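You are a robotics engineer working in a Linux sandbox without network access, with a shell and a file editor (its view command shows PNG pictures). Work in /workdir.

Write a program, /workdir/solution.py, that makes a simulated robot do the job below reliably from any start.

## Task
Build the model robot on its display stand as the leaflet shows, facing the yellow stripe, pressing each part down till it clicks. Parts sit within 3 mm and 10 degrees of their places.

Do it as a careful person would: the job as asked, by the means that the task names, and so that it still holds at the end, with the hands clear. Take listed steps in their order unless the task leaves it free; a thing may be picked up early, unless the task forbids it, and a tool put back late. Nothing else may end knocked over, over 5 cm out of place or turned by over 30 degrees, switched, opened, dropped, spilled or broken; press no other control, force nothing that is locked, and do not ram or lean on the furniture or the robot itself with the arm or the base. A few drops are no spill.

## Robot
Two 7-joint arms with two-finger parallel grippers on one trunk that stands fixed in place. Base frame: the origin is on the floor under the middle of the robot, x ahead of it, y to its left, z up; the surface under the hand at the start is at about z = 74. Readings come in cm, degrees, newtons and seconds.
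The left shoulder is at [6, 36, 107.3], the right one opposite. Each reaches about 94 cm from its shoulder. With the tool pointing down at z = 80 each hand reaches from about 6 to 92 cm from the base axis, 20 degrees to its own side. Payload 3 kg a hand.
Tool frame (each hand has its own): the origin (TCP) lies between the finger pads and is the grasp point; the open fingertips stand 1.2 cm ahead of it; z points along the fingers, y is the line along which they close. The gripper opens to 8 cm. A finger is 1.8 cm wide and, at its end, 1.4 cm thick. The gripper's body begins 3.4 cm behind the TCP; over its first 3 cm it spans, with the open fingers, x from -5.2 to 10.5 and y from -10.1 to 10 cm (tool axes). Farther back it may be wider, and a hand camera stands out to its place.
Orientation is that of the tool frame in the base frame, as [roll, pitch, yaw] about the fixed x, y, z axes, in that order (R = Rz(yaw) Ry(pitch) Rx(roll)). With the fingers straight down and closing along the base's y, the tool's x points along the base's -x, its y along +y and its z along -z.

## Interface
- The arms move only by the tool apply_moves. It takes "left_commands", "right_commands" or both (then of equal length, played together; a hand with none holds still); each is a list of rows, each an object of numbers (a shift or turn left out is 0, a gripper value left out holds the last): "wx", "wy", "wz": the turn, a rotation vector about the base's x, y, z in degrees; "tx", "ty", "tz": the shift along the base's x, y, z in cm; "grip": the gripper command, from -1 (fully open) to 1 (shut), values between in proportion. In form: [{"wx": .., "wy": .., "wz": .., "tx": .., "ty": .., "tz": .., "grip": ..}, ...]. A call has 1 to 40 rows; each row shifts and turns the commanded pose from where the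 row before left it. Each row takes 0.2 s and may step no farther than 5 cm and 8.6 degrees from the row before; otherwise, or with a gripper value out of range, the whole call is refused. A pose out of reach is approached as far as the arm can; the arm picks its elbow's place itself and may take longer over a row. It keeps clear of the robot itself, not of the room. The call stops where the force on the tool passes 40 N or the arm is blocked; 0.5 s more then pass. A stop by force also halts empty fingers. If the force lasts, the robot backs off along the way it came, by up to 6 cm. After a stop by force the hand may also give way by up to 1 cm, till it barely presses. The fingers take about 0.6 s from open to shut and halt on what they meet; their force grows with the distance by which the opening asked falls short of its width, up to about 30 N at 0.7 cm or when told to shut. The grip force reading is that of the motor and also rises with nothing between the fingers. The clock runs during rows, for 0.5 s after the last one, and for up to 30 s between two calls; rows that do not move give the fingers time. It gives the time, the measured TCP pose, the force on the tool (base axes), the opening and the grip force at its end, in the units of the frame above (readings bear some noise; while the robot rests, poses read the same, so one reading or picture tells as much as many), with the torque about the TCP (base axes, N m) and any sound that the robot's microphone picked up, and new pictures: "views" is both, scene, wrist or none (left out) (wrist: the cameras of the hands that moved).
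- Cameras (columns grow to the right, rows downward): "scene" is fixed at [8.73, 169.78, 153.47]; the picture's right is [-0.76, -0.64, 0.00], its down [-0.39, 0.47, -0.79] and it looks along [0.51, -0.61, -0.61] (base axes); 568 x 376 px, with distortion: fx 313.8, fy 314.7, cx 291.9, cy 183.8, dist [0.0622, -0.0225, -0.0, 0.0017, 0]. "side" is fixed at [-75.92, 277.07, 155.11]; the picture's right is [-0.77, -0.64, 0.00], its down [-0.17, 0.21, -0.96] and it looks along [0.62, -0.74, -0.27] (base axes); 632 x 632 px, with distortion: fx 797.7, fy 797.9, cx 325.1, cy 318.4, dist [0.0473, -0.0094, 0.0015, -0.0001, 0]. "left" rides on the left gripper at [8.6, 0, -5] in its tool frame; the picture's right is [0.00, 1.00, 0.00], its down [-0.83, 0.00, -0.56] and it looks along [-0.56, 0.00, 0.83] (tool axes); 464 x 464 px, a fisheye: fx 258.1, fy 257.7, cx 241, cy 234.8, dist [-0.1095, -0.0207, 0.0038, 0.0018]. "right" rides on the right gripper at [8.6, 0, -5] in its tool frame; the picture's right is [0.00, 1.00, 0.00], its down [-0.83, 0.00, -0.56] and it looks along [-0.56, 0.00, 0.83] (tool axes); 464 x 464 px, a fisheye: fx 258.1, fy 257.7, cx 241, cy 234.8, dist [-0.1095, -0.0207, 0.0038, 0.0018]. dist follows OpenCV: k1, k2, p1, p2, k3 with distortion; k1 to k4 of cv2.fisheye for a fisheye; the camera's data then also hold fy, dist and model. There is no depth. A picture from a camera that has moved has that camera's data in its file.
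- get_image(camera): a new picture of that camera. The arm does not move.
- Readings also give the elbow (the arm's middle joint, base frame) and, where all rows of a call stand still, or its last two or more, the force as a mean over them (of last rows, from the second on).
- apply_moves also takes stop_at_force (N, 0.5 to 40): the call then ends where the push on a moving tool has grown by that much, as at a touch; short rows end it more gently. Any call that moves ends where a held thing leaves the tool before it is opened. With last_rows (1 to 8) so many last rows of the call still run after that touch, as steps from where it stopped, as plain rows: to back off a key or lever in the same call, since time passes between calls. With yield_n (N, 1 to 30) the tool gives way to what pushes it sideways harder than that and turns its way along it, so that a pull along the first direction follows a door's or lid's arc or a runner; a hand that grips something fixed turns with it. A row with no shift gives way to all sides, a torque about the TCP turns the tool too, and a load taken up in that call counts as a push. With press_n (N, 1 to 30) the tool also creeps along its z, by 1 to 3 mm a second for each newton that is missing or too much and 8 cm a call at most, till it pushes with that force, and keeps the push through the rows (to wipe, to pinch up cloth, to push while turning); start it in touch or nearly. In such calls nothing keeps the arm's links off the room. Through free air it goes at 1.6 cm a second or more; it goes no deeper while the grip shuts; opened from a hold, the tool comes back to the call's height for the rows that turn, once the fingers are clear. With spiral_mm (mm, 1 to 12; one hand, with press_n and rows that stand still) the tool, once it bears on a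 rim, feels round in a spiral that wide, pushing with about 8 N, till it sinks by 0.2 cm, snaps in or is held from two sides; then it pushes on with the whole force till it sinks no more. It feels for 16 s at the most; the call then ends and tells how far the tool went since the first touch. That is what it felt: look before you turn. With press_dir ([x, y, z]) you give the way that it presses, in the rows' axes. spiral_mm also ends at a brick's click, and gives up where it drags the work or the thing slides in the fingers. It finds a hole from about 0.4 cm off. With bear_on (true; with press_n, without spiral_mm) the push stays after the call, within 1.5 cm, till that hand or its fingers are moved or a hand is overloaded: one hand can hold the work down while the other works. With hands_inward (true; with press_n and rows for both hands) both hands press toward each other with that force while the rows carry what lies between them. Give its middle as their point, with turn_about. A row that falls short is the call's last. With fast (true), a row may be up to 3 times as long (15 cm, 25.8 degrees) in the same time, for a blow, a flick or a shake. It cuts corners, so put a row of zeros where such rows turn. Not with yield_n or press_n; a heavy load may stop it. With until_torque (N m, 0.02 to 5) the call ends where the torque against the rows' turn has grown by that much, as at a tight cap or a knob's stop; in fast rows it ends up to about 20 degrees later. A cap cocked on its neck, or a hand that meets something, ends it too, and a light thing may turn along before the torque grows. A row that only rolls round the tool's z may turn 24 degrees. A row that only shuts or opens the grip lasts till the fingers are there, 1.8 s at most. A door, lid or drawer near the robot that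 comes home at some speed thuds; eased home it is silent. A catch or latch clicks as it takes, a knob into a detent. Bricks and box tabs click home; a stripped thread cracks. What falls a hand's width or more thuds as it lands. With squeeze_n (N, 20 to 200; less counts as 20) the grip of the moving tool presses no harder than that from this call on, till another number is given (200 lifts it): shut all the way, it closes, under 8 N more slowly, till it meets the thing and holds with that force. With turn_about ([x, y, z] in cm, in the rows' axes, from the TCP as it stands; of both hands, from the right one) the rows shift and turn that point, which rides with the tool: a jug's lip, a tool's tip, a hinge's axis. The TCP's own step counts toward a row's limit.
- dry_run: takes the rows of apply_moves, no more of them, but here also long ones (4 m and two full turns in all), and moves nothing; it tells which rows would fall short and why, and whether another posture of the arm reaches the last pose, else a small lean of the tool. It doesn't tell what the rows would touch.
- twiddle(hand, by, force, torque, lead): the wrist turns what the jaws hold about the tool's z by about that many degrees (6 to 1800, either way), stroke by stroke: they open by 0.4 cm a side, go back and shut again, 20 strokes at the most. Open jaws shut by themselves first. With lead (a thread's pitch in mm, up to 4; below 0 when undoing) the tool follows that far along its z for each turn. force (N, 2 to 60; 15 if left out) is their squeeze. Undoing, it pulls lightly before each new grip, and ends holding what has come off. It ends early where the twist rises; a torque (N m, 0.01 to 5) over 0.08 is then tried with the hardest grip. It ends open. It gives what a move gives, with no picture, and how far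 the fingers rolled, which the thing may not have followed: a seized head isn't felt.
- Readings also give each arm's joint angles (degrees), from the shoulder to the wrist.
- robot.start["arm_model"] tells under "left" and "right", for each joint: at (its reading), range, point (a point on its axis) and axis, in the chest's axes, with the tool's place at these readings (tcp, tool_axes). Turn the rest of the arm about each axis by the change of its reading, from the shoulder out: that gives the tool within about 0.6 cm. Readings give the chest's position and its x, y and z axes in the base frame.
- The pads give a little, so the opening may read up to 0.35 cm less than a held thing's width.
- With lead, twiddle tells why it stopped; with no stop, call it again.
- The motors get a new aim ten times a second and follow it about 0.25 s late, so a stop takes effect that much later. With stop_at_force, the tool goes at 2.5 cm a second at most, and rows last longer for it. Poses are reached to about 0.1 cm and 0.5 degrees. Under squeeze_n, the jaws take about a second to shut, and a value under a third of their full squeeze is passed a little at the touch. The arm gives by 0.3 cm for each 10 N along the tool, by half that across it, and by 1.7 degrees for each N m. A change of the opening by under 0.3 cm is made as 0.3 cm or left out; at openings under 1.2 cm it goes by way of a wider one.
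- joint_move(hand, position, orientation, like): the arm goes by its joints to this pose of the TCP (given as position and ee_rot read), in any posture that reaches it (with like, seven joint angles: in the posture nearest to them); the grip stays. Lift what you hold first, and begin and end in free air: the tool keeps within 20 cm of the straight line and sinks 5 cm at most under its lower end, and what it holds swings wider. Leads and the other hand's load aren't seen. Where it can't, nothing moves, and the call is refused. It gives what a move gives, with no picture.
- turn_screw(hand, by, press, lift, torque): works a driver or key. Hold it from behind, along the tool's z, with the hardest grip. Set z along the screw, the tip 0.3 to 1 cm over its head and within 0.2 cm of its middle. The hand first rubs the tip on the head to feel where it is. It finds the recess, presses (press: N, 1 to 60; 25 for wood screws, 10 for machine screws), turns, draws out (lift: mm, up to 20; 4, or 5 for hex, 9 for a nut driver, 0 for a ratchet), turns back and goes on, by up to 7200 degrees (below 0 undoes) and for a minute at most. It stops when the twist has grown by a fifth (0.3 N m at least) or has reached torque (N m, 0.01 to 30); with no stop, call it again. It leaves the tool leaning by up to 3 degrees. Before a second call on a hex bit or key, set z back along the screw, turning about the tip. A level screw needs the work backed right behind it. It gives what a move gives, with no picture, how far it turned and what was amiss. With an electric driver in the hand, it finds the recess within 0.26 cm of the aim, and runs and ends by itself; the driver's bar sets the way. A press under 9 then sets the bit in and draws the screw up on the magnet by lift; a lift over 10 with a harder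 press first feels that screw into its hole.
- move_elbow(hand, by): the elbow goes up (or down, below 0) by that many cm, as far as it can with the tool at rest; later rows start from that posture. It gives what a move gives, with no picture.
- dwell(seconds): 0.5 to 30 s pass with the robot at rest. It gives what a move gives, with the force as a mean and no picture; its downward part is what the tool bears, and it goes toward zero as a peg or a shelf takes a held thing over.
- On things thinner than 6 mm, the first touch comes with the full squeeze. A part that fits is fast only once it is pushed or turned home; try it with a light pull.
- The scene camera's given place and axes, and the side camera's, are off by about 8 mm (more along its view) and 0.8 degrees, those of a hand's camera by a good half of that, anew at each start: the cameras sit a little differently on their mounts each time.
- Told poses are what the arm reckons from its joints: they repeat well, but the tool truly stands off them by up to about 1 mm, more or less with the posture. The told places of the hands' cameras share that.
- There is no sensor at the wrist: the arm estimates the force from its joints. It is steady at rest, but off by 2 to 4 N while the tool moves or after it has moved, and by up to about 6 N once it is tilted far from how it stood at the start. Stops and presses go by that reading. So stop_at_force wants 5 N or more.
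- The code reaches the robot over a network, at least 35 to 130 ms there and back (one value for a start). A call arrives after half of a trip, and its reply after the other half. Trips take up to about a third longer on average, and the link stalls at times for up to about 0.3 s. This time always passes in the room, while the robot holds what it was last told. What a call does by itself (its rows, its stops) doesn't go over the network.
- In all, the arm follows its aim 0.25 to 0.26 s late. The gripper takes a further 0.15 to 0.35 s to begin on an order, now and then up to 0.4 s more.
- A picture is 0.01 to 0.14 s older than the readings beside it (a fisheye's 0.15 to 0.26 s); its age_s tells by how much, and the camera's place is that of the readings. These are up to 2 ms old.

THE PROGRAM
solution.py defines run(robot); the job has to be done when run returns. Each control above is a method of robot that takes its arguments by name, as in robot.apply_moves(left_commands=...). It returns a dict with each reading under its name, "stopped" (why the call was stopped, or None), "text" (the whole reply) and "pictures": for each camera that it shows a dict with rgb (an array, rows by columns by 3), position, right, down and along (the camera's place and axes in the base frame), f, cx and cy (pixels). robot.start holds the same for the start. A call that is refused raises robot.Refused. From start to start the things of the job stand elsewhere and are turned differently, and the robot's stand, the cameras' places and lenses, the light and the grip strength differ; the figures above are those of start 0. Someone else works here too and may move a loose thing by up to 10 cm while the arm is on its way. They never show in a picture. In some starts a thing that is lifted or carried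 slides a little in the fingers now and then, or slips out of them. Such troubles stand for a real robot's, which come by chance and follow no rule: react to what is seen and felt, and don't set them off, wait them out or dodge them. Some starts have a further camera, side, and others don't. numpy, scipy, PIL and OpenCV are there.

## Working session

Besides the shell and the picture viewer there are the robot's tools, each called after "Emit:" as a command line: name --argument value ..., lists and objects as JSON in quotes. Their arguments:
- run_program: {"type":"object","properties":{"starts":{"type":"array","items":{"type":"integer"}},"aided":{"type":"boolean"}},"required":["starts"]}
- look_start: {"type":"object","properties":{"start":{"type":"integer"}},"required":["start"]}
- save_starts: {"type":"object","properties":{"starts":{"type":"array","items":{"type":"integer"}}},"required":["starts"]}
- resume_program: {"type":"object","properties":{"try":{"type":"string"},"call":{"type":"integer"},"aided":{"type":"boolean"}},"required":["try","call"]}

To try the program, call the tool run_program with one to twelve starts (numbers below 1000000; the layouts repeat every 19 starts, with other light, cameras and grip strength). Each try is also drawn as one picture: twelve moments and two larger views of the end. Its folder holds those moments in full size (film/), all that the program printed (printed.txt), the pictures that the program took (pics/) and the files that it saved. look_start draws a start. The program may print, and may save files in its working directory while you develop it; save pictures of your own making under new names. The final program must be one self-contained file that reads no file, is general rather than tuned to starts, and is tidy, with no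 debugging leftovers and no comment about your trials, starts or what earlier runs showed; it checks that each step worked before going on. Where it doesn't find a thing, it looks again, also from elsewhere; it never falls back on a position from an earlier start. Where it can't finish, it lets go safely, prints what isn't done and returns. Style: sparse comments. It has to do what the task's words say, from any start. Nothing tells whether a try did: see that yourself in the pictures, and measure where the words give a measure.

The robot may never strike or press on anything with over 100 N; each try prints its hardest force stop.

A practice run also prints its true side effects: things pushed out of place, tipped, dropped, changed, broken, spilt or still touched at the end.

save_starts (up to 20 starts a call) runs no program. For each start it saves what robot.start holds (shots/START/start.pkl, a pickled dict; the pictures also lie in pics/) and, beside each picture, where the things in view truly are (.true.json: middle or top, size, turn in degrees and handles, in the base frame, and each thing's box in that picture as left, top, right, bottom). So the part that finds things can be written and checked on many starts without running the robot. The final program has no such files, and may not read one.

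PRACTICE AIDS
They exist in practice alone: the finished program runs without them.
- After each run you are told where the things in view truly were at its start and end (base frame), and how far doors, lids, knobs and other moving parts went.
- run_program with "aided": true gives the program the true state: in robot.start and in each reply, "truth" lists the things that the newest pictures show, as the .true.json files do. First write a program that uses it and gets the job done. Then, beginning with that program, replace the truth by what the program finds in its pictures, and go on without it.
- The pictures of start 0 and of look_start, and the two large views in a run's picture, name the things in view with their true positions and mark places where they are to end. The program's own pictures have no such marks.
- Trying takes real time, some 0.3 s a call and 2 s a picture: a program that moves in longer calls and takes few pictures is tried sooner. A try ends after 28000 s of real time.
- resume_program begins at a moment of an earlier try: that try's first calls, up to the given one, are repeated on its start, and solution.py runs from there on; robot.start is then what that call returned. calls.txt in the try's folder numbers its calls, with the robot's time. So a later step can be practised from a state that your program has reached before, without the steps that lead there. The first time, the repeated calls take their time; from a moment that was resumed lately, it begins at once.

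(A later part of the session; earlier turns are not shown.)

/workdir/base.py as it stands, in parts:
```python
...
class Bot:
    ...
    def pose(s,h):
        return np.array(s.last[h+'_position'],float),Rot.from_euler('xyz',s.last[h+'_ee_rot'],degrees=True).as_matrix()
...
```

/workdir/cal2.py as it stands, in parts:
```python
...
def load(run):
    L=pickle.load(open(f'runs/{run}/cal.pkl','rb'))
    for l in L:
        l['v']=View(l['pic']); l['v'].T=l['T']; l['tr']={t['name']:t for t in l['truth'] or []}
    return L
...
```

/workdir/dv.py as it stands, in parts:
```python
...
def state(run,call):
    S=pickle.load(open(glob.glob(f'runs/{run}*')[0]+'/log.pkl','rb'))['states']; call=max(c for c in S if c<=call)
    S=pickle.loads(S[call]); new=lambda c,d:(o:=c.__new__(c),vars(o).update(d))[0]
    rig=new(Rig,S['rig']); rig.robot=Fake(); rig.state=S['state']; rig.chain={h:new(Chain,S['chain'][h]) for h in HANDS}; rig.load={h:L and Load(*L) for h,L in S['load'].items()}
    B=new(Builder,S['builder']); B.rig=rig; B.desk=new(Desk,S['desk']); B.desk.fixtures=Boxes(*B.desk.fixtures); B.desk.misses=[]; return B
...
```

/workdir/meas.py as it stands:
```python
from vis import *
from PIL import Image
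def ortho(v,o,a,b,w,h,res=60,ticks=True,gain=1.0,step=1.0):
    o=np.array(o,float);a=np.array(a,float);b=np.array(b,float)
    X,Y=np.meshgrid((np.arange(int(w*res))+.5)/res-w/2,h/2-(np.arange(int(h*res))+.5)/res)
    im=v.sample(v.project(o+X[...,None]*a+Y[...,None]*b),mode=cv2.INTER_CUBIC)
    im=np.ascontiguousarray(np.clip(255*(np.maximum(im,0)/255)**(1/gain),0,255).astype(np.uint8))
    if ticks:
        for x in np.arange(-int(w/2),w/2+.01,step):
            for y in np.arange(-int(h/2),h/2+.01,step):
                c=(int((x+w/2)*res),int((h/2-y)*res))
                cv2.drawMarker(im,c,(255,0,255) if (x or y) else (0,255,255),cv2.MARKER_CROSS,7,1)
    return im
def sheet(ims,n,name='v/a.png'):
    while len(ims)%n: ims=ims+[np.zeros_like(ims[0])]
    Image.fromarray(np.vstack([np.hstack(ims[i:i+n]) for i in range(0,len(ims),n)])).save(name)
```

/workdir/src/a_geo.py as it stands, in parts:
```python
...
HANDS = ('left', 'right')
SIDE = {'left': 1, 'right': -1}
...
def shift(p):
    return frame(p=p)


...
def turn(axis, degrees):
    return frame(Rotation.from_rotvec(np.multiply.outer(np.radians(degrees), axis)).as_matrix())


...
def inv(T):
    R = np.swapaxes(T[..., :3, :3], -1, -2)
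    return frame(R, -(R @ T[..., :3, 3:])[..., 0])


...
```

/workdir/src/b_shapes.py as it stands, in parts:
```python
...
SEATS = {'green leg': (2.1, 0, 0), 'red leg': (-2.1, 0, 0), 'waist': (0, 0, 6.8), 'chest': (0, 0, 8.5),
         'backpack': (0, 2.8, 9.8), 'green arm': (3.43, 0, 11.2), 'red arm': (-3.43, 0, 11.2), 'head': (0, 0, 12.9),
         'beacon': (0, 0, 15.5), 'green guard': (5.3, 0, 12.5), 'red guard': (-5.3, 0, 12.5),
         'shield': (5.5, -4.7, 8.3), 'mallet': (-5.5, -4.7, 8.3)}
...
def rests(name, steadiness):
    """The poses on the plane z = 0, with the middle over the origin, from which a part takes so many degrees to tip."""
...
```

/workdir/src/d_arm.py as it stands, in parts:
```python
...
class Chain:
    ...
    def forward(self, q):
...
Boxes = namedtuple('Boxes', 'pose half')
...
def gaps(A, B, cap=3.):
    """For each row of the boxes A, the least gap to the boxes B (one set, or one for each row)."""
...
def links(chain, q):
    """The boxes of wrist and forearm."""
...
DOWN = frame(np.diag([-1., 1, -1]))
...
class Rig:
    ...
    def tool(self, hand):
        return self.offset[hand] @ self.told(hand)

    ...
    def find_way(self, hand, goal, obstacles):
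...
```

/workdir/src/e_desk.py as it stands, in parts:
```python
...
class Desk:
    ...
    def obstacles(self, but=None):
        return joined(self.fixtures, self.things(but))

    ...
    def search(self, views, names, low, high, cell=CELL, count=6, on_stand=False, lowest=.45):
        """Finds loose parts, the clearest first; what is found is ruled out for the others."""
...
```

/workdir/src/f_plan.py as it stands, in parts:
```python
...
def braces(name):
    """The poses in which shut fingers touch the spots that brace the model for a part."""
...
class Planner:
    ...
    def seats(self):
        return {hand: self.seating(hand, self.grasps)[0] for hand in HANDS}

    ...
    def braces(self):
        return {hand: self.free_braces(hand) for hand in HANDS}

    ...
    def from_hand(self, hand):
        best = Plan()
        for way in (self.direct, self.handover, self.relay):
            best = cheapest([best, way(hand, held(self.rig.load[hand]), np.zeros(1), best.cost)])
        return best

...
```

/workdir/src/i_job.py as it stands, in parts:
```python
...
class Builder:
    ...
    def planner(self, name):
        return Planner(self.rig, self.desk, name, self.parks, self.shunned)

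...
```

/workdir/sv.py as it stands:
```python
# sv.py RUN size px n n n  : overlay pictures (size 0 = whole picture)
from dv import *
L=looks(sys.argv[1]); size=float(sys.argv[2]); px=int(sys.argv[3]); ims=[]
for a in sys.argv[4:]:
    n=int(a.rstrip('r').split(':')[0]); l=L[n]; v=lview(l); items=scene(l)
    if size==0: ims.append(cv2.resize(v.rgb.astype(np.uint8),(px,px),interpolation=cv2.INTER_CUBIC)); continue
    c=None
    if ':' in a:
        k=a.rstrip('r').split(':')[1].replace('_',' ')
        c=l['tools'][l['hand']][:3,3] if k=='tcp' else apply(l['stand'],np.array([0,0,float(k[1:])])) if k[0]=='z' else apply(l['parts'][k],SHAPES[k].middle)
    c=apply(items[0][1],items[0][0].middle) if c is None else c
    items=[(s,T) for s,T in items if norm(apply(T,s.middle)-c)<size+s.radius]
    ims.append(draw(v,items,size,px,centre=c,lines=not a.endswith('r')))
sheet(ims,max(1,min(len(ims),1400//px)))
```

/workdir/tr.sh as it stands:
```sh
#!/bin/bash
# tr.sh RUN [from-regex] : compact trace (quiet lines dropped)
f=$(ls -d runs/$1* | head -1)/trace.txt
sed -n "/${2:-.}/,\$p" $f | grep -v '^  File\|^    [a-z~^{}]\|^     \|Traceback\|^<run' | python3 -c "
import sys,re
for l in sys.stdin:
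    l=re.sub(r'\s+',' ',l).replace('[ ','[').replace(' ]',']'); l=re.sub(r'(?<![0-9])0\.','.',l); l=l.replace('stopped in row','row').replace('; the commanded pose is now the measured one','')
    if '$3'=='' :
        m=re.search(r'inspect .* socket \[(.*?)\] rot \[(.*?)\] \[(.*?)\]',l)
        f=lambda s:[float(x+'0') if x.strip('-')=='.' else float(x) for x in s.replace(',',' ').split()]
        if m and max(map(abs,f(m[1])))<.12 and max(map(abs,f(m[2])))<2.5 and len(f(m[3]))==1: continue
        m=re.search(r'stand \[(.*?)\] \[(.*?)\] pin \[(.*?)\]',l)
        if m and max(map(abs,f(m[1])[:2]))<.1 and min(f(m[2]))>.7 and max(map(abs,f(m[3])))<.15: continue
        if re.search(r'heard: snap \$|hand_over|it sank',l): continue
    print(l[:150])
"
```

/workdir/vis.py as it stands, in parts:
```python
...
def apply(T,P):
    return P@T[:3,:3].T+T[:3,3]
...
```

View /workdir/runs/020_start50/film.png

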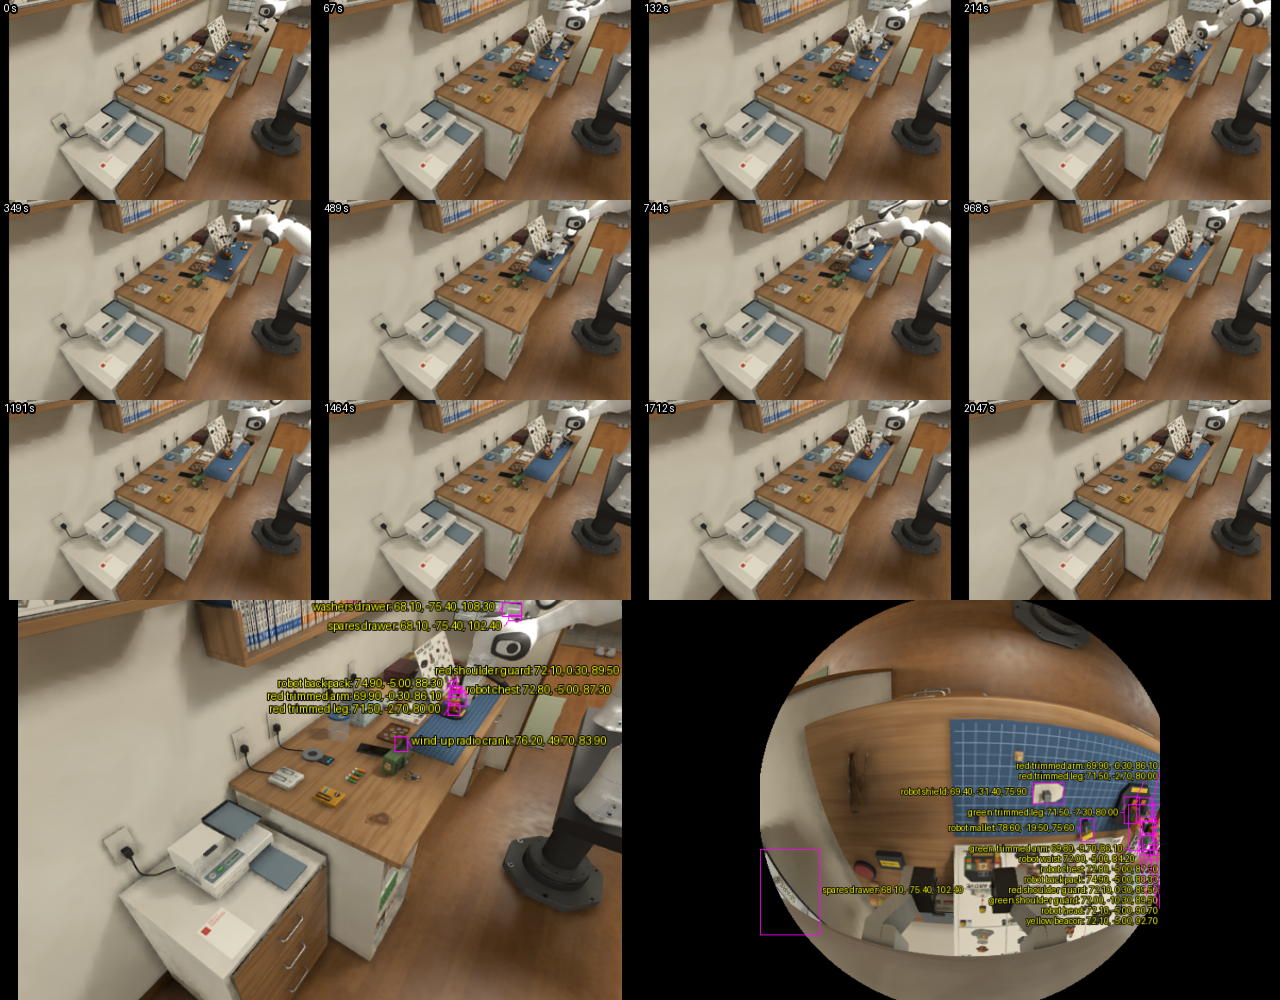

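```bash
cd /workdir && export OMP_NUM_THREADS=1 && cat > d46.py <<'E'
from dv import *
for r in ('015_start19','015_start20','015_start22','018_start26','019_start38','019_start40','019_start41','019_start42','019_start43','020_start59'):
    B=state(r,1000); d=B.desk; F=d.fixtures
    posts=[(apply(inv(d.mat),T[:3,3]).round(1),h[2]*2) for T,h in zip(*F) if abs(h[0]-1)<.01 and abs(h[1]-1)<.01]
    names=list(SEATS); d.parts={}; B.shunned=[]; d.built=tuple(names[:11]); B.parks={h:shift(d.mat[:3,3]+(-10,SIDE[h]*41,28))@DOWN for h in HANDS}; P=B.planner('shield')
    print(r,d.stand[:2,3].round(),posts,[round(P.seats[h].min(),1) for h in HANDS],[len(P.braces[h].cost) for h in HANDS])
E
python3 d46.py; ./tr.sh 020_start49 SHIELD | head -14
```

```text
015_start19 [67.  0.] [(array([ -6. , -33. ,   1.2]), np.float64(2.3)), (array([  6.6, -38.8,   2. ]), np.float64(3.9000000000000004))] [np.float64(6.3), np.float64(inf)] [0, 10]
015_start20 [62.  5.] [(array([ -6. , -33. ,   1.2]), np.float64(2.3)), (array([  6.6, -38.8,   2. ]), np.float64(3.9000000000000004))] [np.float64(5.9), np.float64(inf)] [0, 10]
015_start22 [ 72. -10.] [(array([ -6. , -33. ,   1.2]), np.float64(2.3)), (array([  6.6, -38.8,   2. ]), np.float64(3.9000000000000004))] [np.float64(7.5), np.float64(inf)] [0, 10]
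018_start26 [58.  0.] [(array([ -6., -33.,   1.]), np.float64(1.9000000000000001)), (array([  6.6, -38.8,   2. ]), np.float64(3.9000000000000004))] [np.float64(5.9), np.float64(inf)] [0, 11]
019_start38 [71. -0.] [(array([ -6. , -33. ,   1.2]), np.float64(2.3)), (array([  6.6, -38.8,   2. ]), np.float64(3.9000000000000004))] [np.float64(6.4), np.float64(inf)] [0, 8]
019_start40 [72.  0.] [(array([ -6. , -33. ,   1.2]), np.float64(2.3)), (array([  6.6, -38.8,   2. ]), np.float64(3.9000000000000004))] [np.float64(6.4), np.float64(inf)] [0, 9]
019_start41 [ 73. -10.] [(array([ -6. , -33. ,   1.2]), np.float64(2.3)), (array([  6.6, -38.8,   2. ]), np.float64(3.9000000000000004))] [np.float64(8.0), np.float64(inf)] [0, 10]
019_start42 [72. -5.] [(array([ -6. , -33. ,   1.2]), np.float64(2.3)), (array([  6.6, -38.8,   2. ]), np.float64(3.9000000000000004))] [np.float64(6.4), np.float64(inf)] [0, 10]
019_start43 [77.  5.] [(array([ -6. , -33. ,   1.2]), np.float64(2.3)), (array([  6.7, -38.8,   2. ]), np.float64(3.9000000000000004))] [np.float64(6.5), np.float64(inf)] [0, 9]
020_start59 [72. -0.] [(array([ -6. , -33. ,   1.2]), np.float64(2.3)), (array([  6.6, -38.8,   1.3]), np.float64(2.7))] [np.float64(6.5), np.float64(inf)] [0, 9]
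[806] SHIELD t 1308 cpu 173 
[815] search [117, 118] shield missing [] best 1.18 off {'shield': .2} 2s 
[823] seized right close x [. .68 .18] [. -.9 .5] w 1.54 1.55 like [1.23] 
[825] plan right pass 12.6 tilt 60 3s 
[836] seized left close y [-. -1.3 3.5] [. . -1.] w .4 .42 like [1.16] 
[843] reposture right 35 -> 2 
[843] plan left seat 5.4 tilt 1 2s 
[845] TROUBLE the shield slipped out of the left hand [] 
[846] heard: thud 
[852] search [126, 127] shield missing ['shield'] best 0 off {} 1s 
[852] search [126, 127] shield missing ['shield'] best 0 off {} 1s 
[852] survey 
[865] reposture left 29 -> 29 
[875] search [128, 129, 130, 131, 132, 133] 2 missing [] best .84 off {'shield': 93.6} 17s 
```

```bash
cd /workdir && export OMP_NUM_THREADS=1 && cat > d47.py <<'E'
from dv import *
B=state('020_start59',100); d=B.desk; B.shunned=[]; names=list(SEATS); s0,m0,f0=d.stand,d.mat,d.fixtures
for x,y,mx,my,yaw in ((72,-5,78.6,-19.4,-154),(72,-10,62.4,-34.2,7),(77,-5,61.4,-20,-148),(72,-10,69.6,-21.5,89)):
    D=shift([x-s0[0,3],y-s0[1,3],0]); d.stand,d.mat,d.fixtures=D@s0,D@m0,Boxes(D@f0.pose,f0.half); B.parks={h:shift(d.mat[:3,3]+(-10,SIDE[h]*41,28))@DOWN for h in HANDS}; d.built=tuple(names[:11])
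    for r in rests('mallet',4)[:3]:
        d.parts={'mallet':shift([mx,my,74.8])@turn(Z,yaw)@r}; P=B.planner('shield')
        print(x,y,r[2,:3],[round(P.seats[h].min(),1) for h in HANDS],[len(P.braces[h].cost) for h in HANDS])
print(P.braces['right'].pose[:,:3,2],P.braces['right'].pose[:,2,1],P.braces['right'].cost)
B=state('020_start59',291); rig=B.rig; P=B.planner('backpack'); plan=P.from_hand('left'); print(rig.tool('left')[:3],plan.tool[:3],sep='\n')
W=rig.find_way('left',plan.tool,B.desk.obstacles()); print(W[::3,:3,3]); print(rig.load['left'])
E
python3 d47.py; sed -n '288,296p' runs/020_start59/calls.txt; sed -n '842,848p' runs/020_start49/calls.txt;  grep -A3 -B2 'slipped' runs/020_start59/trace.txt runs/020_start49/trace.txt | cut -c1-200; ./tr.sh 020_start51 SHIELD | head; ./tr.sh 020_start54 SHIELD | head -20
```

```text
72 -5 [1.   0.   0.02] [np.float64(inf), np.float64(inf)] [0, 5]
72 -5 [0.   0.98 0.19] [np.float64(inf), np.float64(inf)] [0, 4]
72 -5 [-0.  0. -1.] [np.float64(inf), np.float64(inf)] [0, 3]
72 -10 [1.   0.   0.02] [np.float64(7.2), np.float64(inf)] [0, 9]
72 -10 [0.   0.98 0.19] [np.float64(7.2), np.float64(inf)] [0, 8]
72 -10 [-0.  0. -1.] [np.float64(7.7), np.float64(inf)] [0, 5]
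77 -5 [1.   0.   0.02] [np.float64(8.5), np.float64(inf)] [0, 9]
77 -5 [0.   0.98 0.19] [np.float64(8.5), np.float64(inf)] [0, 9]
77 -5 [-0.  0. -1.] [np.float64(8.5), np.float64(inf)] [0, 9]
72 -10 [1.   0.   0.02] [np.float64(inf), np.float64(inf)] [0, 5]
72 -10 [0.   0.98 0.19] [np.float64(inf), np.float64(inf)] [0, 4]
72 -10 [-0.  0. -1.] [np.float64(inf), np.float64(inf)] [0, 0]
[] [] []
[[-0.88 -0.47 -0.01 59.61]
 [-0.47  0.88 -0.02 39.83]
 [ 0.02 -0.01 -1.   79.8 ]]
[[ -0.     1.     0.    65.47]
 [  0.87   0.    -0.5  -17.05]
 [ -0.5   -0.    -0.87  85.8 ]]
[[ 59.61  39.83  79.8 ]
 [ 59.61  39.83  86.4 ]
 [ 59.61  39.83  93.  ]
 [ 60.1   35.09  93.  ]
 [ 60.83  27.98  93.  ]
 [ 61.56  20.87  93.  ]
 [ 62.3   13.76  93.  ]
 [ 62.78   9.02  93.  ]
 [ 63.52   1.91  93.  ]
 [ 64.25  -5.2   93.  ]
 [ 64.98 -12.31  93.  ]
 [ 65.47 -17.05  93.  ]
 [ 65.47 -17.05  85.8 ]]
Load(name='backpack', pose=array([[-0.  ,  0.02, -1.  ,  0.75],
       [ 1.  , -0.01, -0.  ,  0.02],
       [-0.01, -1.  , -0.02,  1.07],
       [ 0.  ,  0.  ,  0.  ,  1.  ]]), width=3.73)
288 429.3 s apply_moves
289 431.6 s apply_moves
290 431.7 s get_image
291 433.2 s dry_run
292 436.0 s apply_moves
293 437.4 s apply_moves
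294 437.6 s dry_run
295 439.3 s apply_moves
296 439.4 s get_image
842 1376.7 s apply_moves
843 1378.6 s joint_move
844 1381.1 s dry_run
845 1386.0 s apply_moves
846 1387.4 s apply_moves
847 1387.7 s dry_run
848 1390.4 s apply_moves
runs/020_start59/trace.txt-[290]   plan left pass 6.7 tilt 30 1s
runs/020_start59/trace.txt-[290]   hand_over
runs/020_start59/trace.txt:[292]  TROUBLE the backpack slipped out of the left hand []
runs/020_start59/trace.txt-[293]     heard: thud, thud
runs/020_start59/trace.txt-[299]   search [53, 54] backpack missing ['backpack'] best 0 off {} 0s
runs/020_start59/trace.txt-[299]   search [53, 54] backpack missing ['backpack'] best 0 off {} 1s
--
runs/020_start49/trace.txt-[843]    reposture right 35 -> 2
runs/020_start49/trace.txt-[843]   plan left seat 5.4 tilt 1 2s
runs/020_start49/trace.txt:[845]  TROUBLE the shield slipped out of the left hand []
runs/020_start49/trace.txt-[846]     heard: thud
runs/020_start49/trace.txt-[852]   search [126, 127] shield missing ['shield'] best 0 off {} 1s
runs/020_start49/trace.txt-[852]   search [126, 127] shield missing ['shield'] best 0 off {} 1s
[1203] SHIELD t 1744 cpu 217 
[1206] reposture left 41 -> 41 
[1213] search [125, 126] shield missing [] best 1.23 off {'shield': .2} 2s 
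[1221] seized right close x [-. .5 .5] [-. -1. .] w 1.54 1.55 like [1.26] 
[1223] inspect right [128] socket [.01 .04 .04] rot [.3 3. -.1] [1.0] 
[1223] plan right pass 13.1 tilt 45 2s 
[1223] no way right [65.47 17.96 85.8] 1s 
[1226] no way right [65.47 17.96 85.8] 1s 
[1229] no way right [65.47 17.96 85.8] 1s 
[1231] no way right [65.47 17.96 85.8] 1s 
[754] SHIELD t 1144 cpu 111 
[757] reposture left 18 -> 3 
[764] search [105, 106] shield missing [] best 1.18 off {'shield': .1} 2s 
[773] seized right close z [. .5 .69] [-. -1. -.] w 1.38 1.36 like [1.05] 
[775] plan right None inf None 2s 
[775] put_down 
[778] STOP row 32 (right hand): the force on the tool changed by as much as was asked; the commanded pose now 
[787] search [109, 110] shield missing [] best 1.09 off {'shield': .1} 2s 
[795] seized right close z [. .5 .69] [-. -1. -.] w 1.38 1.36 like [1.11] 
[797] plan right None inf None 2s 
[797] put_down 
[800] STOP row 31 (right hand): the force on the tool changed by as much as was asked; the commanded pose now 
[809] search [113, 114] shield missing [] best 1.14 off {'shield': .1} 2s 
[816] seized right close z [. .5 .69] [-. -1. -.] w 1.38 1.36 like [1.08] 
[818] plan right None inf None 2s 
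[818] put_down 
[821] STOP row 31 (right hand): the force on the tool changed by as much as was asked; the commanded pose now 
[830] search [117, 118] shield missing [] best 1.11 off {'shield': .1} 2s 
[838] seized right close z [-. .5 .69] [-. -1. .] w 1.38 1.36 like [1.04] 
[840] plan right None inf None 2s 
```

```bash
cd /workdir && export OMP_NUM_THREADS=1 && sed -i "s/names=list(SEATS); d.parts/names=list(SEATS)[:11]+['mallet','shield']; d.parts/" d45.py && python3 d45.py shield; python3 d45.py mallet; python3 - <<'E'
import pickle,cv2,numpy as np
L=pickle.load(open('runs/003_start0/log.pkl','rb')); print(type(L),len(L), L[0].keys() if isinstance(L[0],dict) else type(L[0]))
E
```

```text
57 -10  braced  6.5  inf free  4.2(15)  4.2(38) poke  2.4(39)[270  25   0]  inf(0)[  0 -15 -30]
57  10  braced  6.5  inf free  4.2(19)  4.2(34) poke  2.5(37)[270  25   0]  inf(0)[  0 -15 -30]
62   0  braced  6.5  inf free  4.2(18)  4.2(38) poke  2.5(37)[270  25   0]  inf(0)[  0 -15 -30]
67 -10  braced  6.5  inf free  4.2(9)  4.2(46) poke  2.5(34)[270  25   0]  inf(0)[  0 -15 -30]
67  10  braced  6.5  inf free  4.2(19)  4.2(38) poke  2.5(34)[270  25   0]  inf(0)[  0 -15 -30]
72 -10  braced  7.2  inf free  4.9(8)  4.2(46) poke  2.9(26)[285  25  15]  inf(0)[  0 -15 -30]
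72   0  braced  6.5  inf free  4.2(13)  4.2(38) poke  2.9(26)[285  25  15]  inf(0)[  0 -15 -30]
77 -10  braced  inf  inf free  inf(0)  4.2(46) poke  3.1(22)[285  25  15]  inf(0)[  0 -15 -30]
77  -5  braced  8.5  inf free  6.2(4)  4.2(46) poke  3.1(23)[285  25  15]  inf(0)[  0 -15 -30]
77  10  braced  6.5  inf free  4.2(16)  4.2(38) poke  3.4(22)[165  10 -30]  inf(0)[  0 -15 -30]
57 -10  braced  inf  3.8 free  2.0(272)  2.0(263) poke  1.4(85)[120  25   0]  1.3(364)[30 10  0]
57  10  braced  9.7  3.8 free  2.0(272)  2.0(263) poke  1.3(188)[120  10   0]  1.2(295)[45 10  0]
62   0  braced 10.1  3.8 free  2.0(272)  2.0(263) poke  1.4(142)[ 90  10 -15]  1.2(338)[45 10  0]
67 -10  braced  inf  4.0 free  2.0(272)  2.0(263) poke  1.5(90)[120  25   0]  1.3(365)[30 10  0]
67  10  braced  3.7  3.9 free  2.0(272)  2.0(263) poke  1.3(224)[90 10  0]  1.2(239)[45 10  0]
72 -10  braced  inf  4.0 free  2.0(272)  2.0(263) poke  1.5(72)[150  25   0]  1.2(336)[30 10  0]
72   0  braced 10.1  3.9 free  2.0(272)  2.0(263) poke  1.4(148)[ 90  10 -15]  1.2(274)[30 10  0]
77 -10  braced  inf  4.0 free  2.0(272)  2.0(263) poke  1.7(49)[165  25   0]  1.2(289)[30 10  0]
77  -5  braced  inf  3.9 free  2.0(272)  2.0(263) poke  1.5(87)[150  25   0]  1.2(259)[30 10  0]
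77  10  braced  3.5  4.6 free  2.0(272)  2.8(226) poke  1.3(219)[60 10  0]  1.6(124)[300  25   0]
<class 'list'> 12 dict_keys(['tag', 'hand', 'pic', 'truth', 'pose', 'width'])
```

```bash
cd /workdir && python3 - <<'E'
import pickle,cv2,numpy as np
L=pickle.load(open('runs/003_start0/log.pkl','rb')); print([l['tag'] for l in L])
ims=[l['pic']['rgb'][:,:,::-1] for l in L]
cv2.imwrite('v/a.png',cv2.resize(np.vstack([np.hstack(ims[i:i+4]) for i in (0,4,8)]),None,fx=.6,fy=.6,interpolation=cv2.INTER_AREA))
E
```

```text
['leaf', 'leaf', 'leaf', 'leaf', 'leaf', 'leaf', 'leaf', 'leaf', 'leaf', 'leaf', 'leaf', 'leaf']
```

View /workdir/v/a.png

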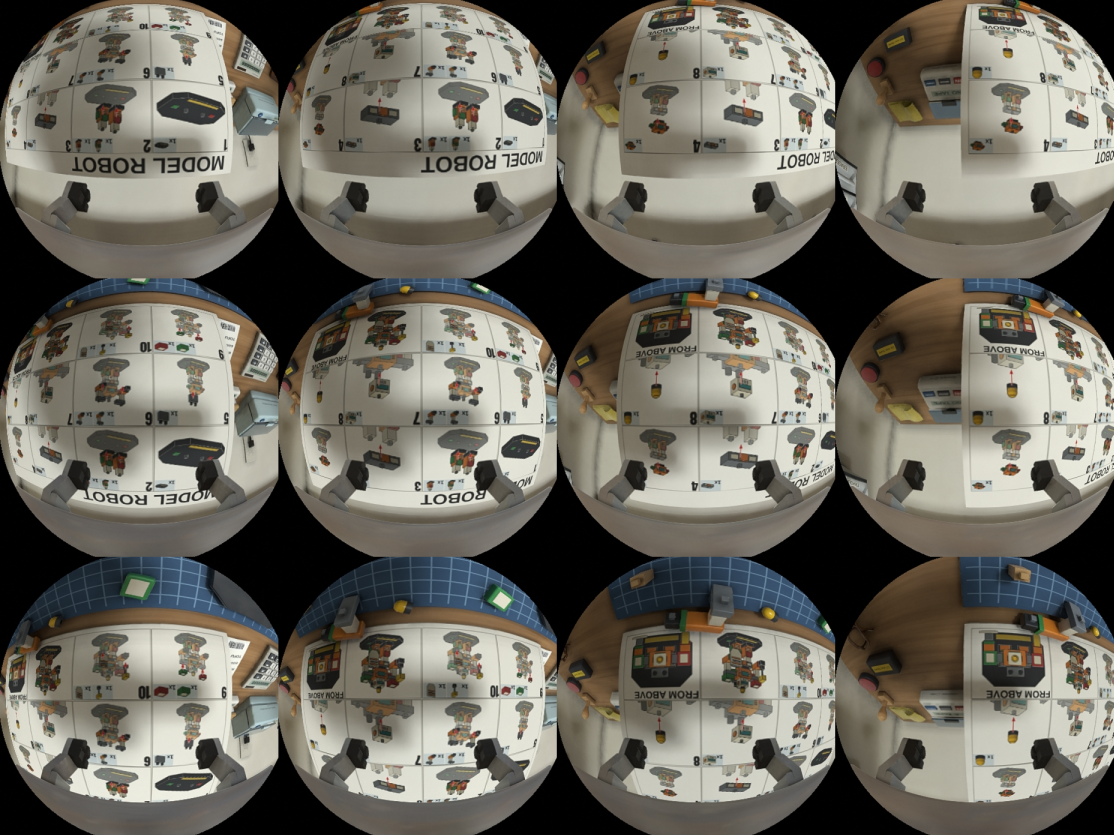

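```bash
cd /workdir && ./tr.sh 020_start57 BEACON | sed -n '1,/GREEN G/p' | grep -v bear; ./tr.sh 020_start52 BEACON | sed -n '1,/GREEN G/p' | grep -v bear;  ./tr.sh 020_start52 MALLET | head -14; ./tr.sh 020_start57 'RED ARM' | head -9; ./tr.sh 020_start60 'GREEN LEG' | head -22; sed -n '66,71p' runs/020_start60/calls.txt
```

```text
[557] BEACON t 859 cpu 88 
[566] search [80, 81] beacon missing [] best .88 off {'beacon': .1} 1s 
[574] seized right close z [-.05 .79 .99] [-.3 -1. .] w 1.97 1.87 like [.93] 
[576] plan right lay 20.7 tilt 4 15s 
[576] lay 
[579] inspect right [84] socket [-.03 -.02 -.] rot [-. -4.8 .6] [.87, .88, .8, .88, -.18, .28, .9] 
[589] search [85, 86] beacon missing [] best .85 off {'beacon': .2} 1s 
[597] seized right close x [.26 .97 1.5] [-.3 -1. .] w 1.6 1.4 like [.79] 
[599] inspect right [88] socket [-. .03 -.01] rot [. -.8 .1] [.68, .69, .66, .67, -.44, .22, .61] 
[599] plan right seat 10.1 tilt 91 3s 
[602] inspect right [89] socket [.03 -.04 -.34] rot [.1 -15.1 -.1] [.95, .87, .84, .94, .2, .86, -.15] 
[603] plan right lay 20.6 tilt 14 13s 
[603] lay 
[606] inspect right [90] socket [-.21 .03 .4] rot [-. 10.9 .2] [.7, .72, .67, .72, -.16, -.13, .5] 
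[616] search [91, 92] beacon missing [] best .85 off {'beacon': .1} 1s 
[625] seized left close x [.26 .97 1.5] [-.3 -1. -.] w 1.6 1.4 like [.99] 
[627] plan left seat 10.0 tilt 90 3s 
[630] inspect left [95] socket [.08 -. -.38] rot [. -16.5 -.1] [1.05, .81, .98, 1.0, .21, .88, -.14] 
[631] plan left lay 20.7 tilt 15 14s 
[631] lay 
[634] inspect left [96] socket [-.12 .01 .32] rot [-.1 13.7 -.] [.87, .88, .81, .87, -.14, .18, .68] 
[646] search [97, 98] beacon missing [] best .84 off {'beacon': .1} 1s 
[653] seized right close x [.23 .85 1.53] [-.3 -.9 -.3] w 1.6 1.4 like [.7] 
[655] inspect right [100] socket [.34 .03 .11] rot [.1 16.5 .] [.58, .12, .81, .6, -.23, .23, .59] 
[655] plan right seat 5.4 tilt 59 2s 
[753] rungs -.01|-0,-1,9 ; -.02|-0,-2,12 ; -.04|-0,-2,13 ; -.05|-2,-2,15 ; -.07|0,-2,16 ; -.09|0,-2,17 ; -.10|-0,-2,17 ; -.12|-3,-2,20 ; -.14|-2,-2,22
[756] GREEN GUARD t 1225 cpu 178 
[616] BEACON t 1001 cpu 140 
[623] search [95, 96] beacon missing [] best .93 off {'beacon': .1} 1s 
[630] seized right close z [.98 .77 .99] [-.3 -1. .] w 1.97 1.89 like [.97] 
[632] plan right lay 20.4 tilt 4 13s 
[632] lay 
[645] search [100, 101] beacon missing [] best 1.03 off {'beacon': .1} 1s 
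[655] seized right close x [.26 .97 1.25] [-.3 -1. .] w 1.6 1.4 like [.93] 
[657] plan right seat 10.3 tilt 90 3s 
[660] inspect right [104] socket [.04 . -.22] rot [-.1 -9.5 .4] [.97, .75, .85, .89, .28, .81, .4] 
[661] plan right lay 20.5 tilt 9 14s 
[661] lay 
[664] inspect right [105] socket [-.22 -.01 .29] rot [. 5.5 -.8] [.94, .97, .86, .96, -.19, .66, .81] 
[674] search [106, 107] beacon missing [] best .94 off {'beacon': .0} 1s 
[681] seized right close x [. 1. 1.25] [-. -1. .] w 1.6 1.44 like [.87] 
[683] plan right seat 10.1 tilt 90 2s 
[686] inspect right [110] socket [.07 .01 -.38] rot [.1 -16.1 -.1] [1.03, .77, .87, .98, .23, .87, -.11] 
[687] plan right lay 20.7 tilt 14 15s 
[687] lay 
[690] inspect right [111] socket [-.1 .02 .38] rot [-.2 14.2 .1] [.99, 1.01, .89, .98, -.07, .76, .76] 
[700] search [112, 113] beacon missing [] best .92 off {'beacon': .1} 1s 
[708] seized right close x [.23 .85 1.53] [-.3 -.9 -.3] w 1.6 1.4 like [.81] 
[710] inspect right [115] socket [-.06 -.02 -.12] rot [-.1 -8.5 .2] [.6, .58, .61, .65, -.35, -.17, .68] 
[710] plan right seat 8.3 tilt 83 2s 
[713] inspect right [116] socket [-.01 .01 .13] rot [.1 4.9 -.4] [1.08, .96, 1.03, 1.06, .44, 1.28, -.03] 
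[715] stand [-.03 .01 -.35] [.59] pin [-.04 -.01 -.07] 
[745] rungs .01|1,0,8 ; .01|0,-1,9 ; .01|0,-1,9 ; -.01|0,-0,11 ; -.05|0,-0,12 ; -.05|-0,-0,12 ; -.05|-0,-1,14 ; -.14|-2,-3,15 
[748] GREEN GUARD t 1293 cpu 229 
[993] MALLET t 1691 cpu 275 
[1002] search [144, 145] mallet missing [] best .96 off {'mallet': .2} 1s 
[1009] seized right close y [1.23 . 4.59] [-1. . .3] w 2.94 2.9 like [1.1] 
[1011] plan right lay 18.9 tilt 16 15s 
[1011] lay 
[1011] no way right [52.25 13.02 79.85] 1s 
[1014] no way right [52.25 13.02 79.85] 1s 
[1017] no way right [52.25 13.02 79.85] 1s 
[1019] no way right [52.25 13.02 79.85] 1s 
[1023] no way right [52.25 13.02 79.85] 1s 
[1023] plan right lay 18.9 tilt 16 15s 
[1023] lay 
[1039] search [149, 150] mallet missing [] best 1.02 off {'mallet': .1} 1s 
[1046] seized left close y [1. . .75] [-1. . .] w 1.36 1.36 like [.92] 
[399] RED ARM t 600 cpu 67 
[408] search [62, 63] red arm missing [] best .94 off {'red arm': .1} 1s 
[411] reposture left 18 -> 1 
[419] seized right close z [-.53 -2.96 -3.66] [-1. .3 .] w 1.82 1.76 like [.83] 
[421] plan right pass 11.9 tilt 60 2s 
[424] TROUBLE the right hand did not arrive [] 
[424] plan right pass 12.0 tilt 60 2s 
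[437] seized left close y [-.66 . 1.64] [.5 . -.9] w 1.96 1.94 like [.94] 
[444] reposture right 114 -> 1 
[49] GREEN LEG t 77 cpu 28 
[56] search [15, 16] green leg missing [] best .98 off {'green leg': .1} 1s 
[64] seized right close y [.96 -.62 .84] [-.9 -. -.5] w 4.76 4.8 like [.88] 
[66] plan right pass 6.8 tilt 30 1s 
[68] STOP row 12 (right hand): the held thing left the tool 
[68] TROUBLE the right hand did not arrive [] 
[68] plan right pass 6.8 tilt 30 1s 
[70] TROUBLE the green leg slipped out of the right hand [] 
[79] search [19, 20] green leg missing ['green leg'] best 0 off {} 1s 
[79] search [19, 20] green leg missing ['green leg'] best .3 off {} 1s 
[79] survey 
[101] search [21, 22, 23, 24, 25, 26] 13 missing [] best 1.22 off {} 13s 
[108] search [27, 28] green leg missing [] best .98 off {'green leg': .1} 1s 
[114] STOP row 10 (right hand): the force on the tool changed by as much as was asked; the commanded pose now 
[115] TROUBLE the right hand did not get hold of the green leg [-.12, .08, .94] 
[122] search [30, 31] green leg missing [] best .94 off {'green leg': .1} 1s 
[130] seized right close z [1.41 -2.94 .68] [-.9 -.5 .] w 1.36 1.12 like [.83] 
[132] plan right pass 8.1 tilt 60 1s 
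[144] seized left close y [-.23 .1 6.67] [.3 . -1.] w 1.94 1.92 like [.89] 
[151] reposture right 56 -> 5 
[151] plan left seat 2.0 tilt 15 0s 
[156] inspect left [40] socket [.11 -.01 .28] rot [-.4 -.2 .3] [.87, .87, .68, .36, .57, .27, .16] 
66 124.6 s get_image
67 125.4 s dry_run
68 128.1 s apply_moves
69 128.8 s dry_run
70 134.8 s apply_moves
71 134.9 s dry_runException ignored on flushing sys.stdout:
BrokenPipeError: [Errno 32] Broken pipe
```

```bash
cd /workdir && export OMP_NUM_THREADS=1 && ./tr.sh 018_start26 BEACON v | head -12; python3 sv.py 018_start26 4 340 0:beacon 1:beacon 3 4 0:beaconr 1:beaconr 3r 4r
```

```text
[362] BEACON t 715 cpu 0 
[365] reposture left 135 -> 0 
[372] search [0, 1] beacon missing [] best .99 off {'beacon': .1} 1s 
[380] seized right close x [.26 .97 1.25] [-.3 -1. .] w 1.6 1.41 like [.96] 
[382] inspect right [3] socket [-.01 .03 -.04] rot [. -1.3 .1] [.9] 
[382] plan right seat 10.5 tilt 91 2s 
[385] inspect right [4] socket [. -.01 .01] rot [. . .] [1.06] 
[385] stand [-.03 .09 -.93] [1.2] pin [.04 -.01 .04] 
[387] inspect right [5] socket [. -.01 -.] rot [-. -.1 -.] [1.11] 
[387] stand [-.02 . 1.68] [1.02] pin [.04 -.01 .03] 
[408] bear 4 at [. -.04 .08] F [-. -2. 5.] n 18 
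[416] heard: snap 
```

View /workdir/v/a.png

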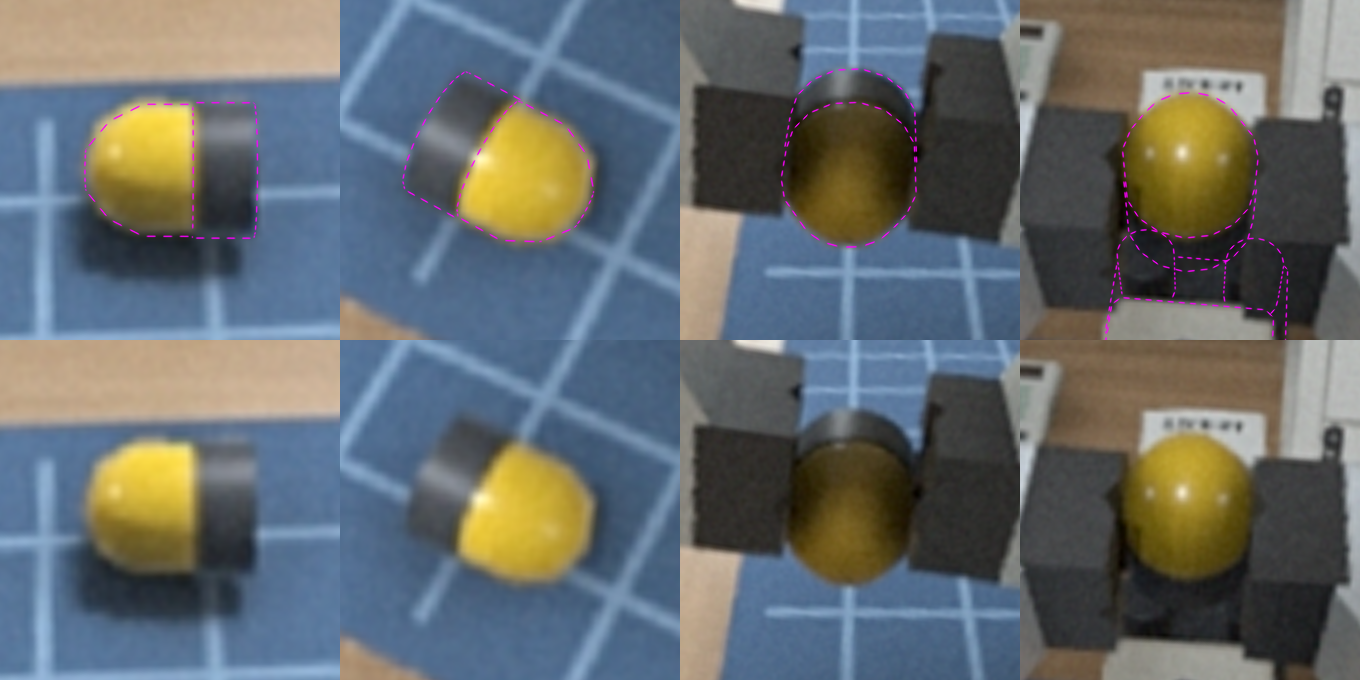

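```bash
cd /workdir && for f in runs/020_*/calls.txt; do awk '{if($4=="dry_run"){n++; if(p=="dry_run"){c++; s=s" "$1}} p=$4} END{print n,c+0,s}' $f; done; grep -rh 'short' runs/*/printed.txt | cut -c1-400 | sort | uniq | head -5; grep -c 'no way' runs/020*/trace.txt | tr '\n' ' '; grep -n 'route(\|detours' src/*.py dev_log.py
```

```text
122 0 
170 0 
152 0 
122 0 
140 0 
123 0 
154 0 
120 0 
126 0 
130 1  426
91 0 
185 0 
left hand out of reach, approached as far as the arm can: row 8 (row 8: the arm is stretched; short by 4.7 cm and 0.0 degrees)
{'stopped': None, 'text': 'left hand would fall short: row 1, 2, 3 (row 1: the arm is stretched; short by 1.7 cm and 0.0 degrees; another posture of the arm reaches the last pose)', 'left hand would fall short': 'row 1, 2, 3 (row 1: the arm is stretched; short by 1.7 cm and 0.0 degrees; another posture of the arm reaches the last pose)', 'truth': [{'name': 'red trimmed leg', 'centre': [53.1, 15.3,
{'stopped': None, 'text': 'left hand would fall short: row 2 (row 2: the arm would meet the other arm; short by 18.8 cm and 0.0 degrees; no clear posture reaches the last pose from here)', 'left hand would fall short': 'row 2 (row 2: the arm would meet the other arm; short by 18.8 cm and 0.0 degrees; no clear posture reaches the last pose from here)', 'truth': [{'name': 'red trimmed leg', 'centre'
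{'stopped': None, 'text': 'left hand would fall short: row 3 (row 3: joint 2, 5 at its end (1 is at the shoulder); short by 0.1 cm and 39.0 degrees; another posture of the arm reaches the last pose)', 'left hand would fall short': 'row 3 (row 3: joint 2, 5 at its end (1 is at the shoulder); short by 0.1 cm and 39.0 degrees; another posture of the arm reaches the last pose)', 'truth': [{'name': 're
{'stopped': None, 'text': 'left hand would fall short: row 3 (row 3: joint 2, 7 at its end (1 is at the shoulder); short by 0.1 cm and 78.0 degrees; another posture of the arm reaches the last pose)', 'left hand would fall short': 'row 3 (row 3: joint 2, 7 at its end (1 is at the shoulder); short by 0.1 cm and 78.0 degrees; another posture of the arm reaches the last pose)', 'truth': [{'name': 're
runs/020_start48/trace.txt:6 runs/020_start49/trace.txt:4 runs/020_start50/trace.txt:0 runs/020_start51/trace.txt:14 runs/020_start52/trace.txt:5 runs/020_start53/trace.txt:90 runs/020_start54/trace.txt:0 runs/020_start55/trace.txt:3 runs/020_start56/trace.txt:17 runs/020_start57/trace.txt:2 runs/020_start59/trace.txt:0 runs/020_start60/trace.txt:0 src/d_arm.py:143:def route(A, B, vias=(), extra=0., step=2.5):
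src/d_arm.py:159:def detours(a, b, side, back):
src/d_arm.py:258:        self.send(hand, rows(start, route(start, goal, step=step)) + STILL, **options)
src/d_arm.py:289:            poses = np.concatenate([start[None], route(start, goal, extra=extra, step=8)])
src/d_arm.py:298:        ways = detours(start[:3, 3], goal[:3, 3], SIDE[hand], 4 if self.load[hand] else 12)
src/d_arm.py:300:            poses = np.concatenate([start[None], route(start, goal, vias, extra)])
```

```bash
cd /workdir && for s in 53 56 51 48; do echo == $s; grep -E 'no way|plan|^\[[0-9]+\] [A-Z ]+ t |poke|brace|seized' runs/020_start$s/trace.txt | sed 's/  */ /g; s/ [0-9]*s$//; s/^\[[0-9]*\] no way/no way/' | uniq -c | grep -B2 -A1 'no way' | cut -c5-100 | head -32; done
```

```text
== 53
  1 [1045] seized right close x [-0.08 1.04 -0.48] [ 0.1 -1. -0.1] w 1.65 1.53 like [1.2]
  1 [1047] plan right pass 10.9 tilt 45
  2 no way right [55.42 22.01 85.8 ]
  1 no way right [ 67.59 -41.33 85.03]
  2 no way right [ 53.46 -20.99 94.8 ]
  1 [1049] plan right pass 10.9 tilt 60
  1 no way right [ 55.46 -22.99 85.8 ]
  1 no way right [ 55.46 -28.19 88.8 ]
  1 no way right [48.51 18.02 93.62]
  2 no way right [ 53.46 -20.99 94.8 ]
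  1 [1049] plan right pass 11.0 tilt 30
  1 no way right [ 55.46 -22.99 85.8 ]
  1 no way right [ 56.96 -25.59 91. ]
  1 no way right [48.51 18.02 93.62]
  2 no way right [ 53.46 -20.99 94.8 ]
  1 [1049] plan right pass 11.0 tilt 45
  1 no way right [55.41 33.01 85.8 ]
  1 no way right [53.29 29.33 90.04]
  1 no way right [48.51 18.02 93.62]
  2 no way right [ 53.46 -20.99 94.8 ]
  1 [1049] plan right pass 11.0 tilt 30
  1 no way right [ 60.46 -22.99 85.8 ]
  1 no way right [ 61.96 -25.59 91. ]
  1 no way right [48.51 18.02 93.62]
  2 no way right [ 53.46 -20.99 94.8 ]
  1 [1049] plan right pass 11.1 tilt 60
  1 no way right [ 55.45 -11.99 90.8 ]
  1 no way right [ 55.45 -17.19 93.8 ]
  1 no way right [48.51 18.02 93.62]
  2 no way right [ 53.46 -20.99 94.8 ]
  1 [1049] plan right pass 11.1 tilt 30
  1 no way right [ 60.45 -11.99 90.8 ]
== 56
  1 [495] seized left close x [0. 0. 2.] [-0. -0. -1.] w 3.18 2.99 like [1.08]
  1 [497] plan left seat 0.4 tilt 1
  1 no way left [72.01 -0.08 95.61]
  1 no way left [ 71.87 -0.07 101.61]
  1 [571] BEACON t 833 cpu 112

  1 [952] seized left close x [0. 1.17 6.27] [ 0. 0.3 -1. ] w 1.56 1.5 like [1.06]
  1 [959] plan left seat 7.0 tilt 15
  1 no way right [63.06 9.31 81.94]
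  1 no way right [58.81 13.51 82.37]
  2 no way right [63.06 9.31 81.94]
  1 no way right [58.81 13.51 82.37]
  1 no way right [63.54 9.76 81.94]
  1 no way right [59.28 13.97 82.37]
  2 no way right [63.54 9.76 81.94]
  1 no way right [59.28 13.97 82.37]
  1 no way right [64.14 9.76 81.94]
  1 no way right [59.88 13.97 82.36]
  2 no way right [64.14 9.76 81.94]
  1 no way right [59.88 13.97 82.36]
  1 [982] plan left lay 23.1 tilt 76
== 51
  1 [379] brace -1.0 [-4.39 0.24 13.06] [ 0.9 -0.3 -0.3] 0.6 look 64 off 24
  1 [424] RED ARM t 652 cpu 82
  5 no way right [72.57 4.93 81.81]
  5 no way right [72.59 4.91 81.8 ]
  1 [486] seized left close z [-0.75 -2.25 -3.66] [-1. 0. 0.] w 1.82 1.76 like [0.78]

  1 [1221] seized right close x [-0. 0.5 0.5] [-0. -1. 0.] w 1.54 1.55 like [1.26]
  1 [1223] plan right pass 13.1 tilt 45
  4 no way right [65.47 17.96 85.8 ]
== 48
  1 [294] seized left close x [0. 1. 0.75] [-0. -1. 0.] w 3.74 3.76 like [0.95]
  1 [296] plan left pass 6.6 tilt 30
  1 no way left [ 60.42 -17. 85.8 ]
  1 no way left [ 60.42 -14. 91. ]
  1 [309] seized right close x [0. 0. 3.5] [ 0. -0. -1.] w 3.74 3.71 like [0.82]

  1 [1022] seized left close x [0. 1.17 6.27] [ 0. 0.3 -1. ] w 1.56 1.5 like [1.04]
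  1 [1029] plan left seat 7.8 tilt 15
  1 no way right [58.53 9.97 81.91]
  1 no way right [54.3 14.21 82.33]
  2 no way right [58.53 9.97 81.91]
  1 [1044] brace 1.0 [-6.78 -5.43 5.88] [ 0.7 0.7 -0.1] 1.2 look 136 off 14
```

```bash
cd /workdir && export OMP_NUM_THREADS=1 && cat > d48.py <<'E'
from dv import *
import re
B=state('020_start59',100); d=B.desk; s0,m0,f0=d.stand,d.mat,d.fixtures
for s,(x,y) in {48:(67,0),49:(72,-10),52:(57,-5),53:(62,5),55:(72,10),57:(67,0)}.items():
    D=shift([x-s0[0,3],y-s0[1,3],0]); F=Boxes(D@f0.pose,f0.half); mat=D@m0
    for l in open(f'runs/020_start{s}/trace.txt'):
        if m:=re.search(r'ARM NEAR (\w+) (\S+) off \d+ \[(.*?)\]',l):
            h=m[1]; q=np.array(m[3].split(),float)[None]; ch=B.rig.chain[h]; L=links(ch,q); T,ax,pts=ch.forward(np.radians(q))
            G=np.array([[gaps(Boxes(L.pose[:,i:i+1],L.half[:,i:i+1]),Boxes(F.pose[j:j+1],F.half[j:j+1]))[0] for j in range(len(F.half))] for i in range(3)])
            i,j=np.unravel_index(G.argmin(),G.shape); r=lambda p:apply(inv(mat),p).round()
            print(s,h,m[2],'link',i,'box',j,G.min().round(1),'tcp',r(T[0,:3,3]),'z',T[0,:3,2].round(1),'wrist',r(pts[0,5]),'elbow',r(pts[0,3]),'axis6',ax[0,5].round(1))
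E
python3 d48.py
```

```text
48 right 0.0 link 0 box 0 3.0 tcp [-3. 28.  8.] z [-0.   0.7 -0.7] wrist [-11.  11.  20.] elbow [-30. -19.  36.] axis6 [-0.4  0.6  0.6]
49 left -2.7 link 2 box 5 -2.8 tcp [ 6. 34. 13.] z [-0.1 -0.2 -1. ] wrist [ 1. 42. 34.] elbow [-34.  55.  46.] axis6 [ 0.4  0.9 -0.3]
49 left -2.0 link 2 box 5 -2.1 tcp [ 4. 33.  9.] z [ 0.3 -0.  -1. ] wrist [-7. 40. 27.] elbow [-36.  57.  48.] axis6 [0.7 0.6 0.2]
49 left -0.8 link 2 box 5 -0.7 tcp [ 2. 27.  7.] z [ 0.4 -0.6 -0.7] wrist [-13.  39.  18.] elbow [-35.  60.  43.] axis6 [ 0.2  0.8 -0.6]
52 left -3.7 link 1 box 5 -3.7 tcp [ 2. 28.  7.] z [ 0.  -0.7 -0.7] wrist [-7. 42. 23.] elbow [-28.  62.  49.] axis6 [-0.2  0.7 -0.7]
53 right -3.7 link 1 box 6 -3.8 tcp [ -4. -16.  10.] z [ 0.4  0.8 -0.5] wrist [-16. -26.  26.] elbow [-28. -63.  32.] axis6 [0.8 0.  0.6]
55 right -2.4 link 1 box 6 -2.4 tcp [ -3. -37.  16.] z [-0.   0.9 -0.5] wrist [-11. -53.  28.] elbow [-43. -68.  47.] axis6 [0.3 0.5 0.8]
57 right -1.5 link 2 box 6 -1.4 tcp [ -3. -37.  16.] z [-0.   0.9 -0.5] wrist [-11. -53.  29.] elbow [-44. -62.  48.] axis6 [0.4 0.5 0.8]
57 left 0.1 link 2 box 5 -0.3 tcp [ 2. 29.  7.] z [ 0.  -0.7 -0.7] wrist [-7. 42. 22.] elbow [-36.  57.  44.] axis6 [-0.2  0.7 -0.7]
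57 left 0.1 link 2 box 5 0.1 tcp [ 2. 28.  6.] z [ 0.  -0.7 -0.7] wrist [-7. 42. 22.] elbow [-36.  57.  44.] axis6 [-0.2  0.7 -0.7]
```

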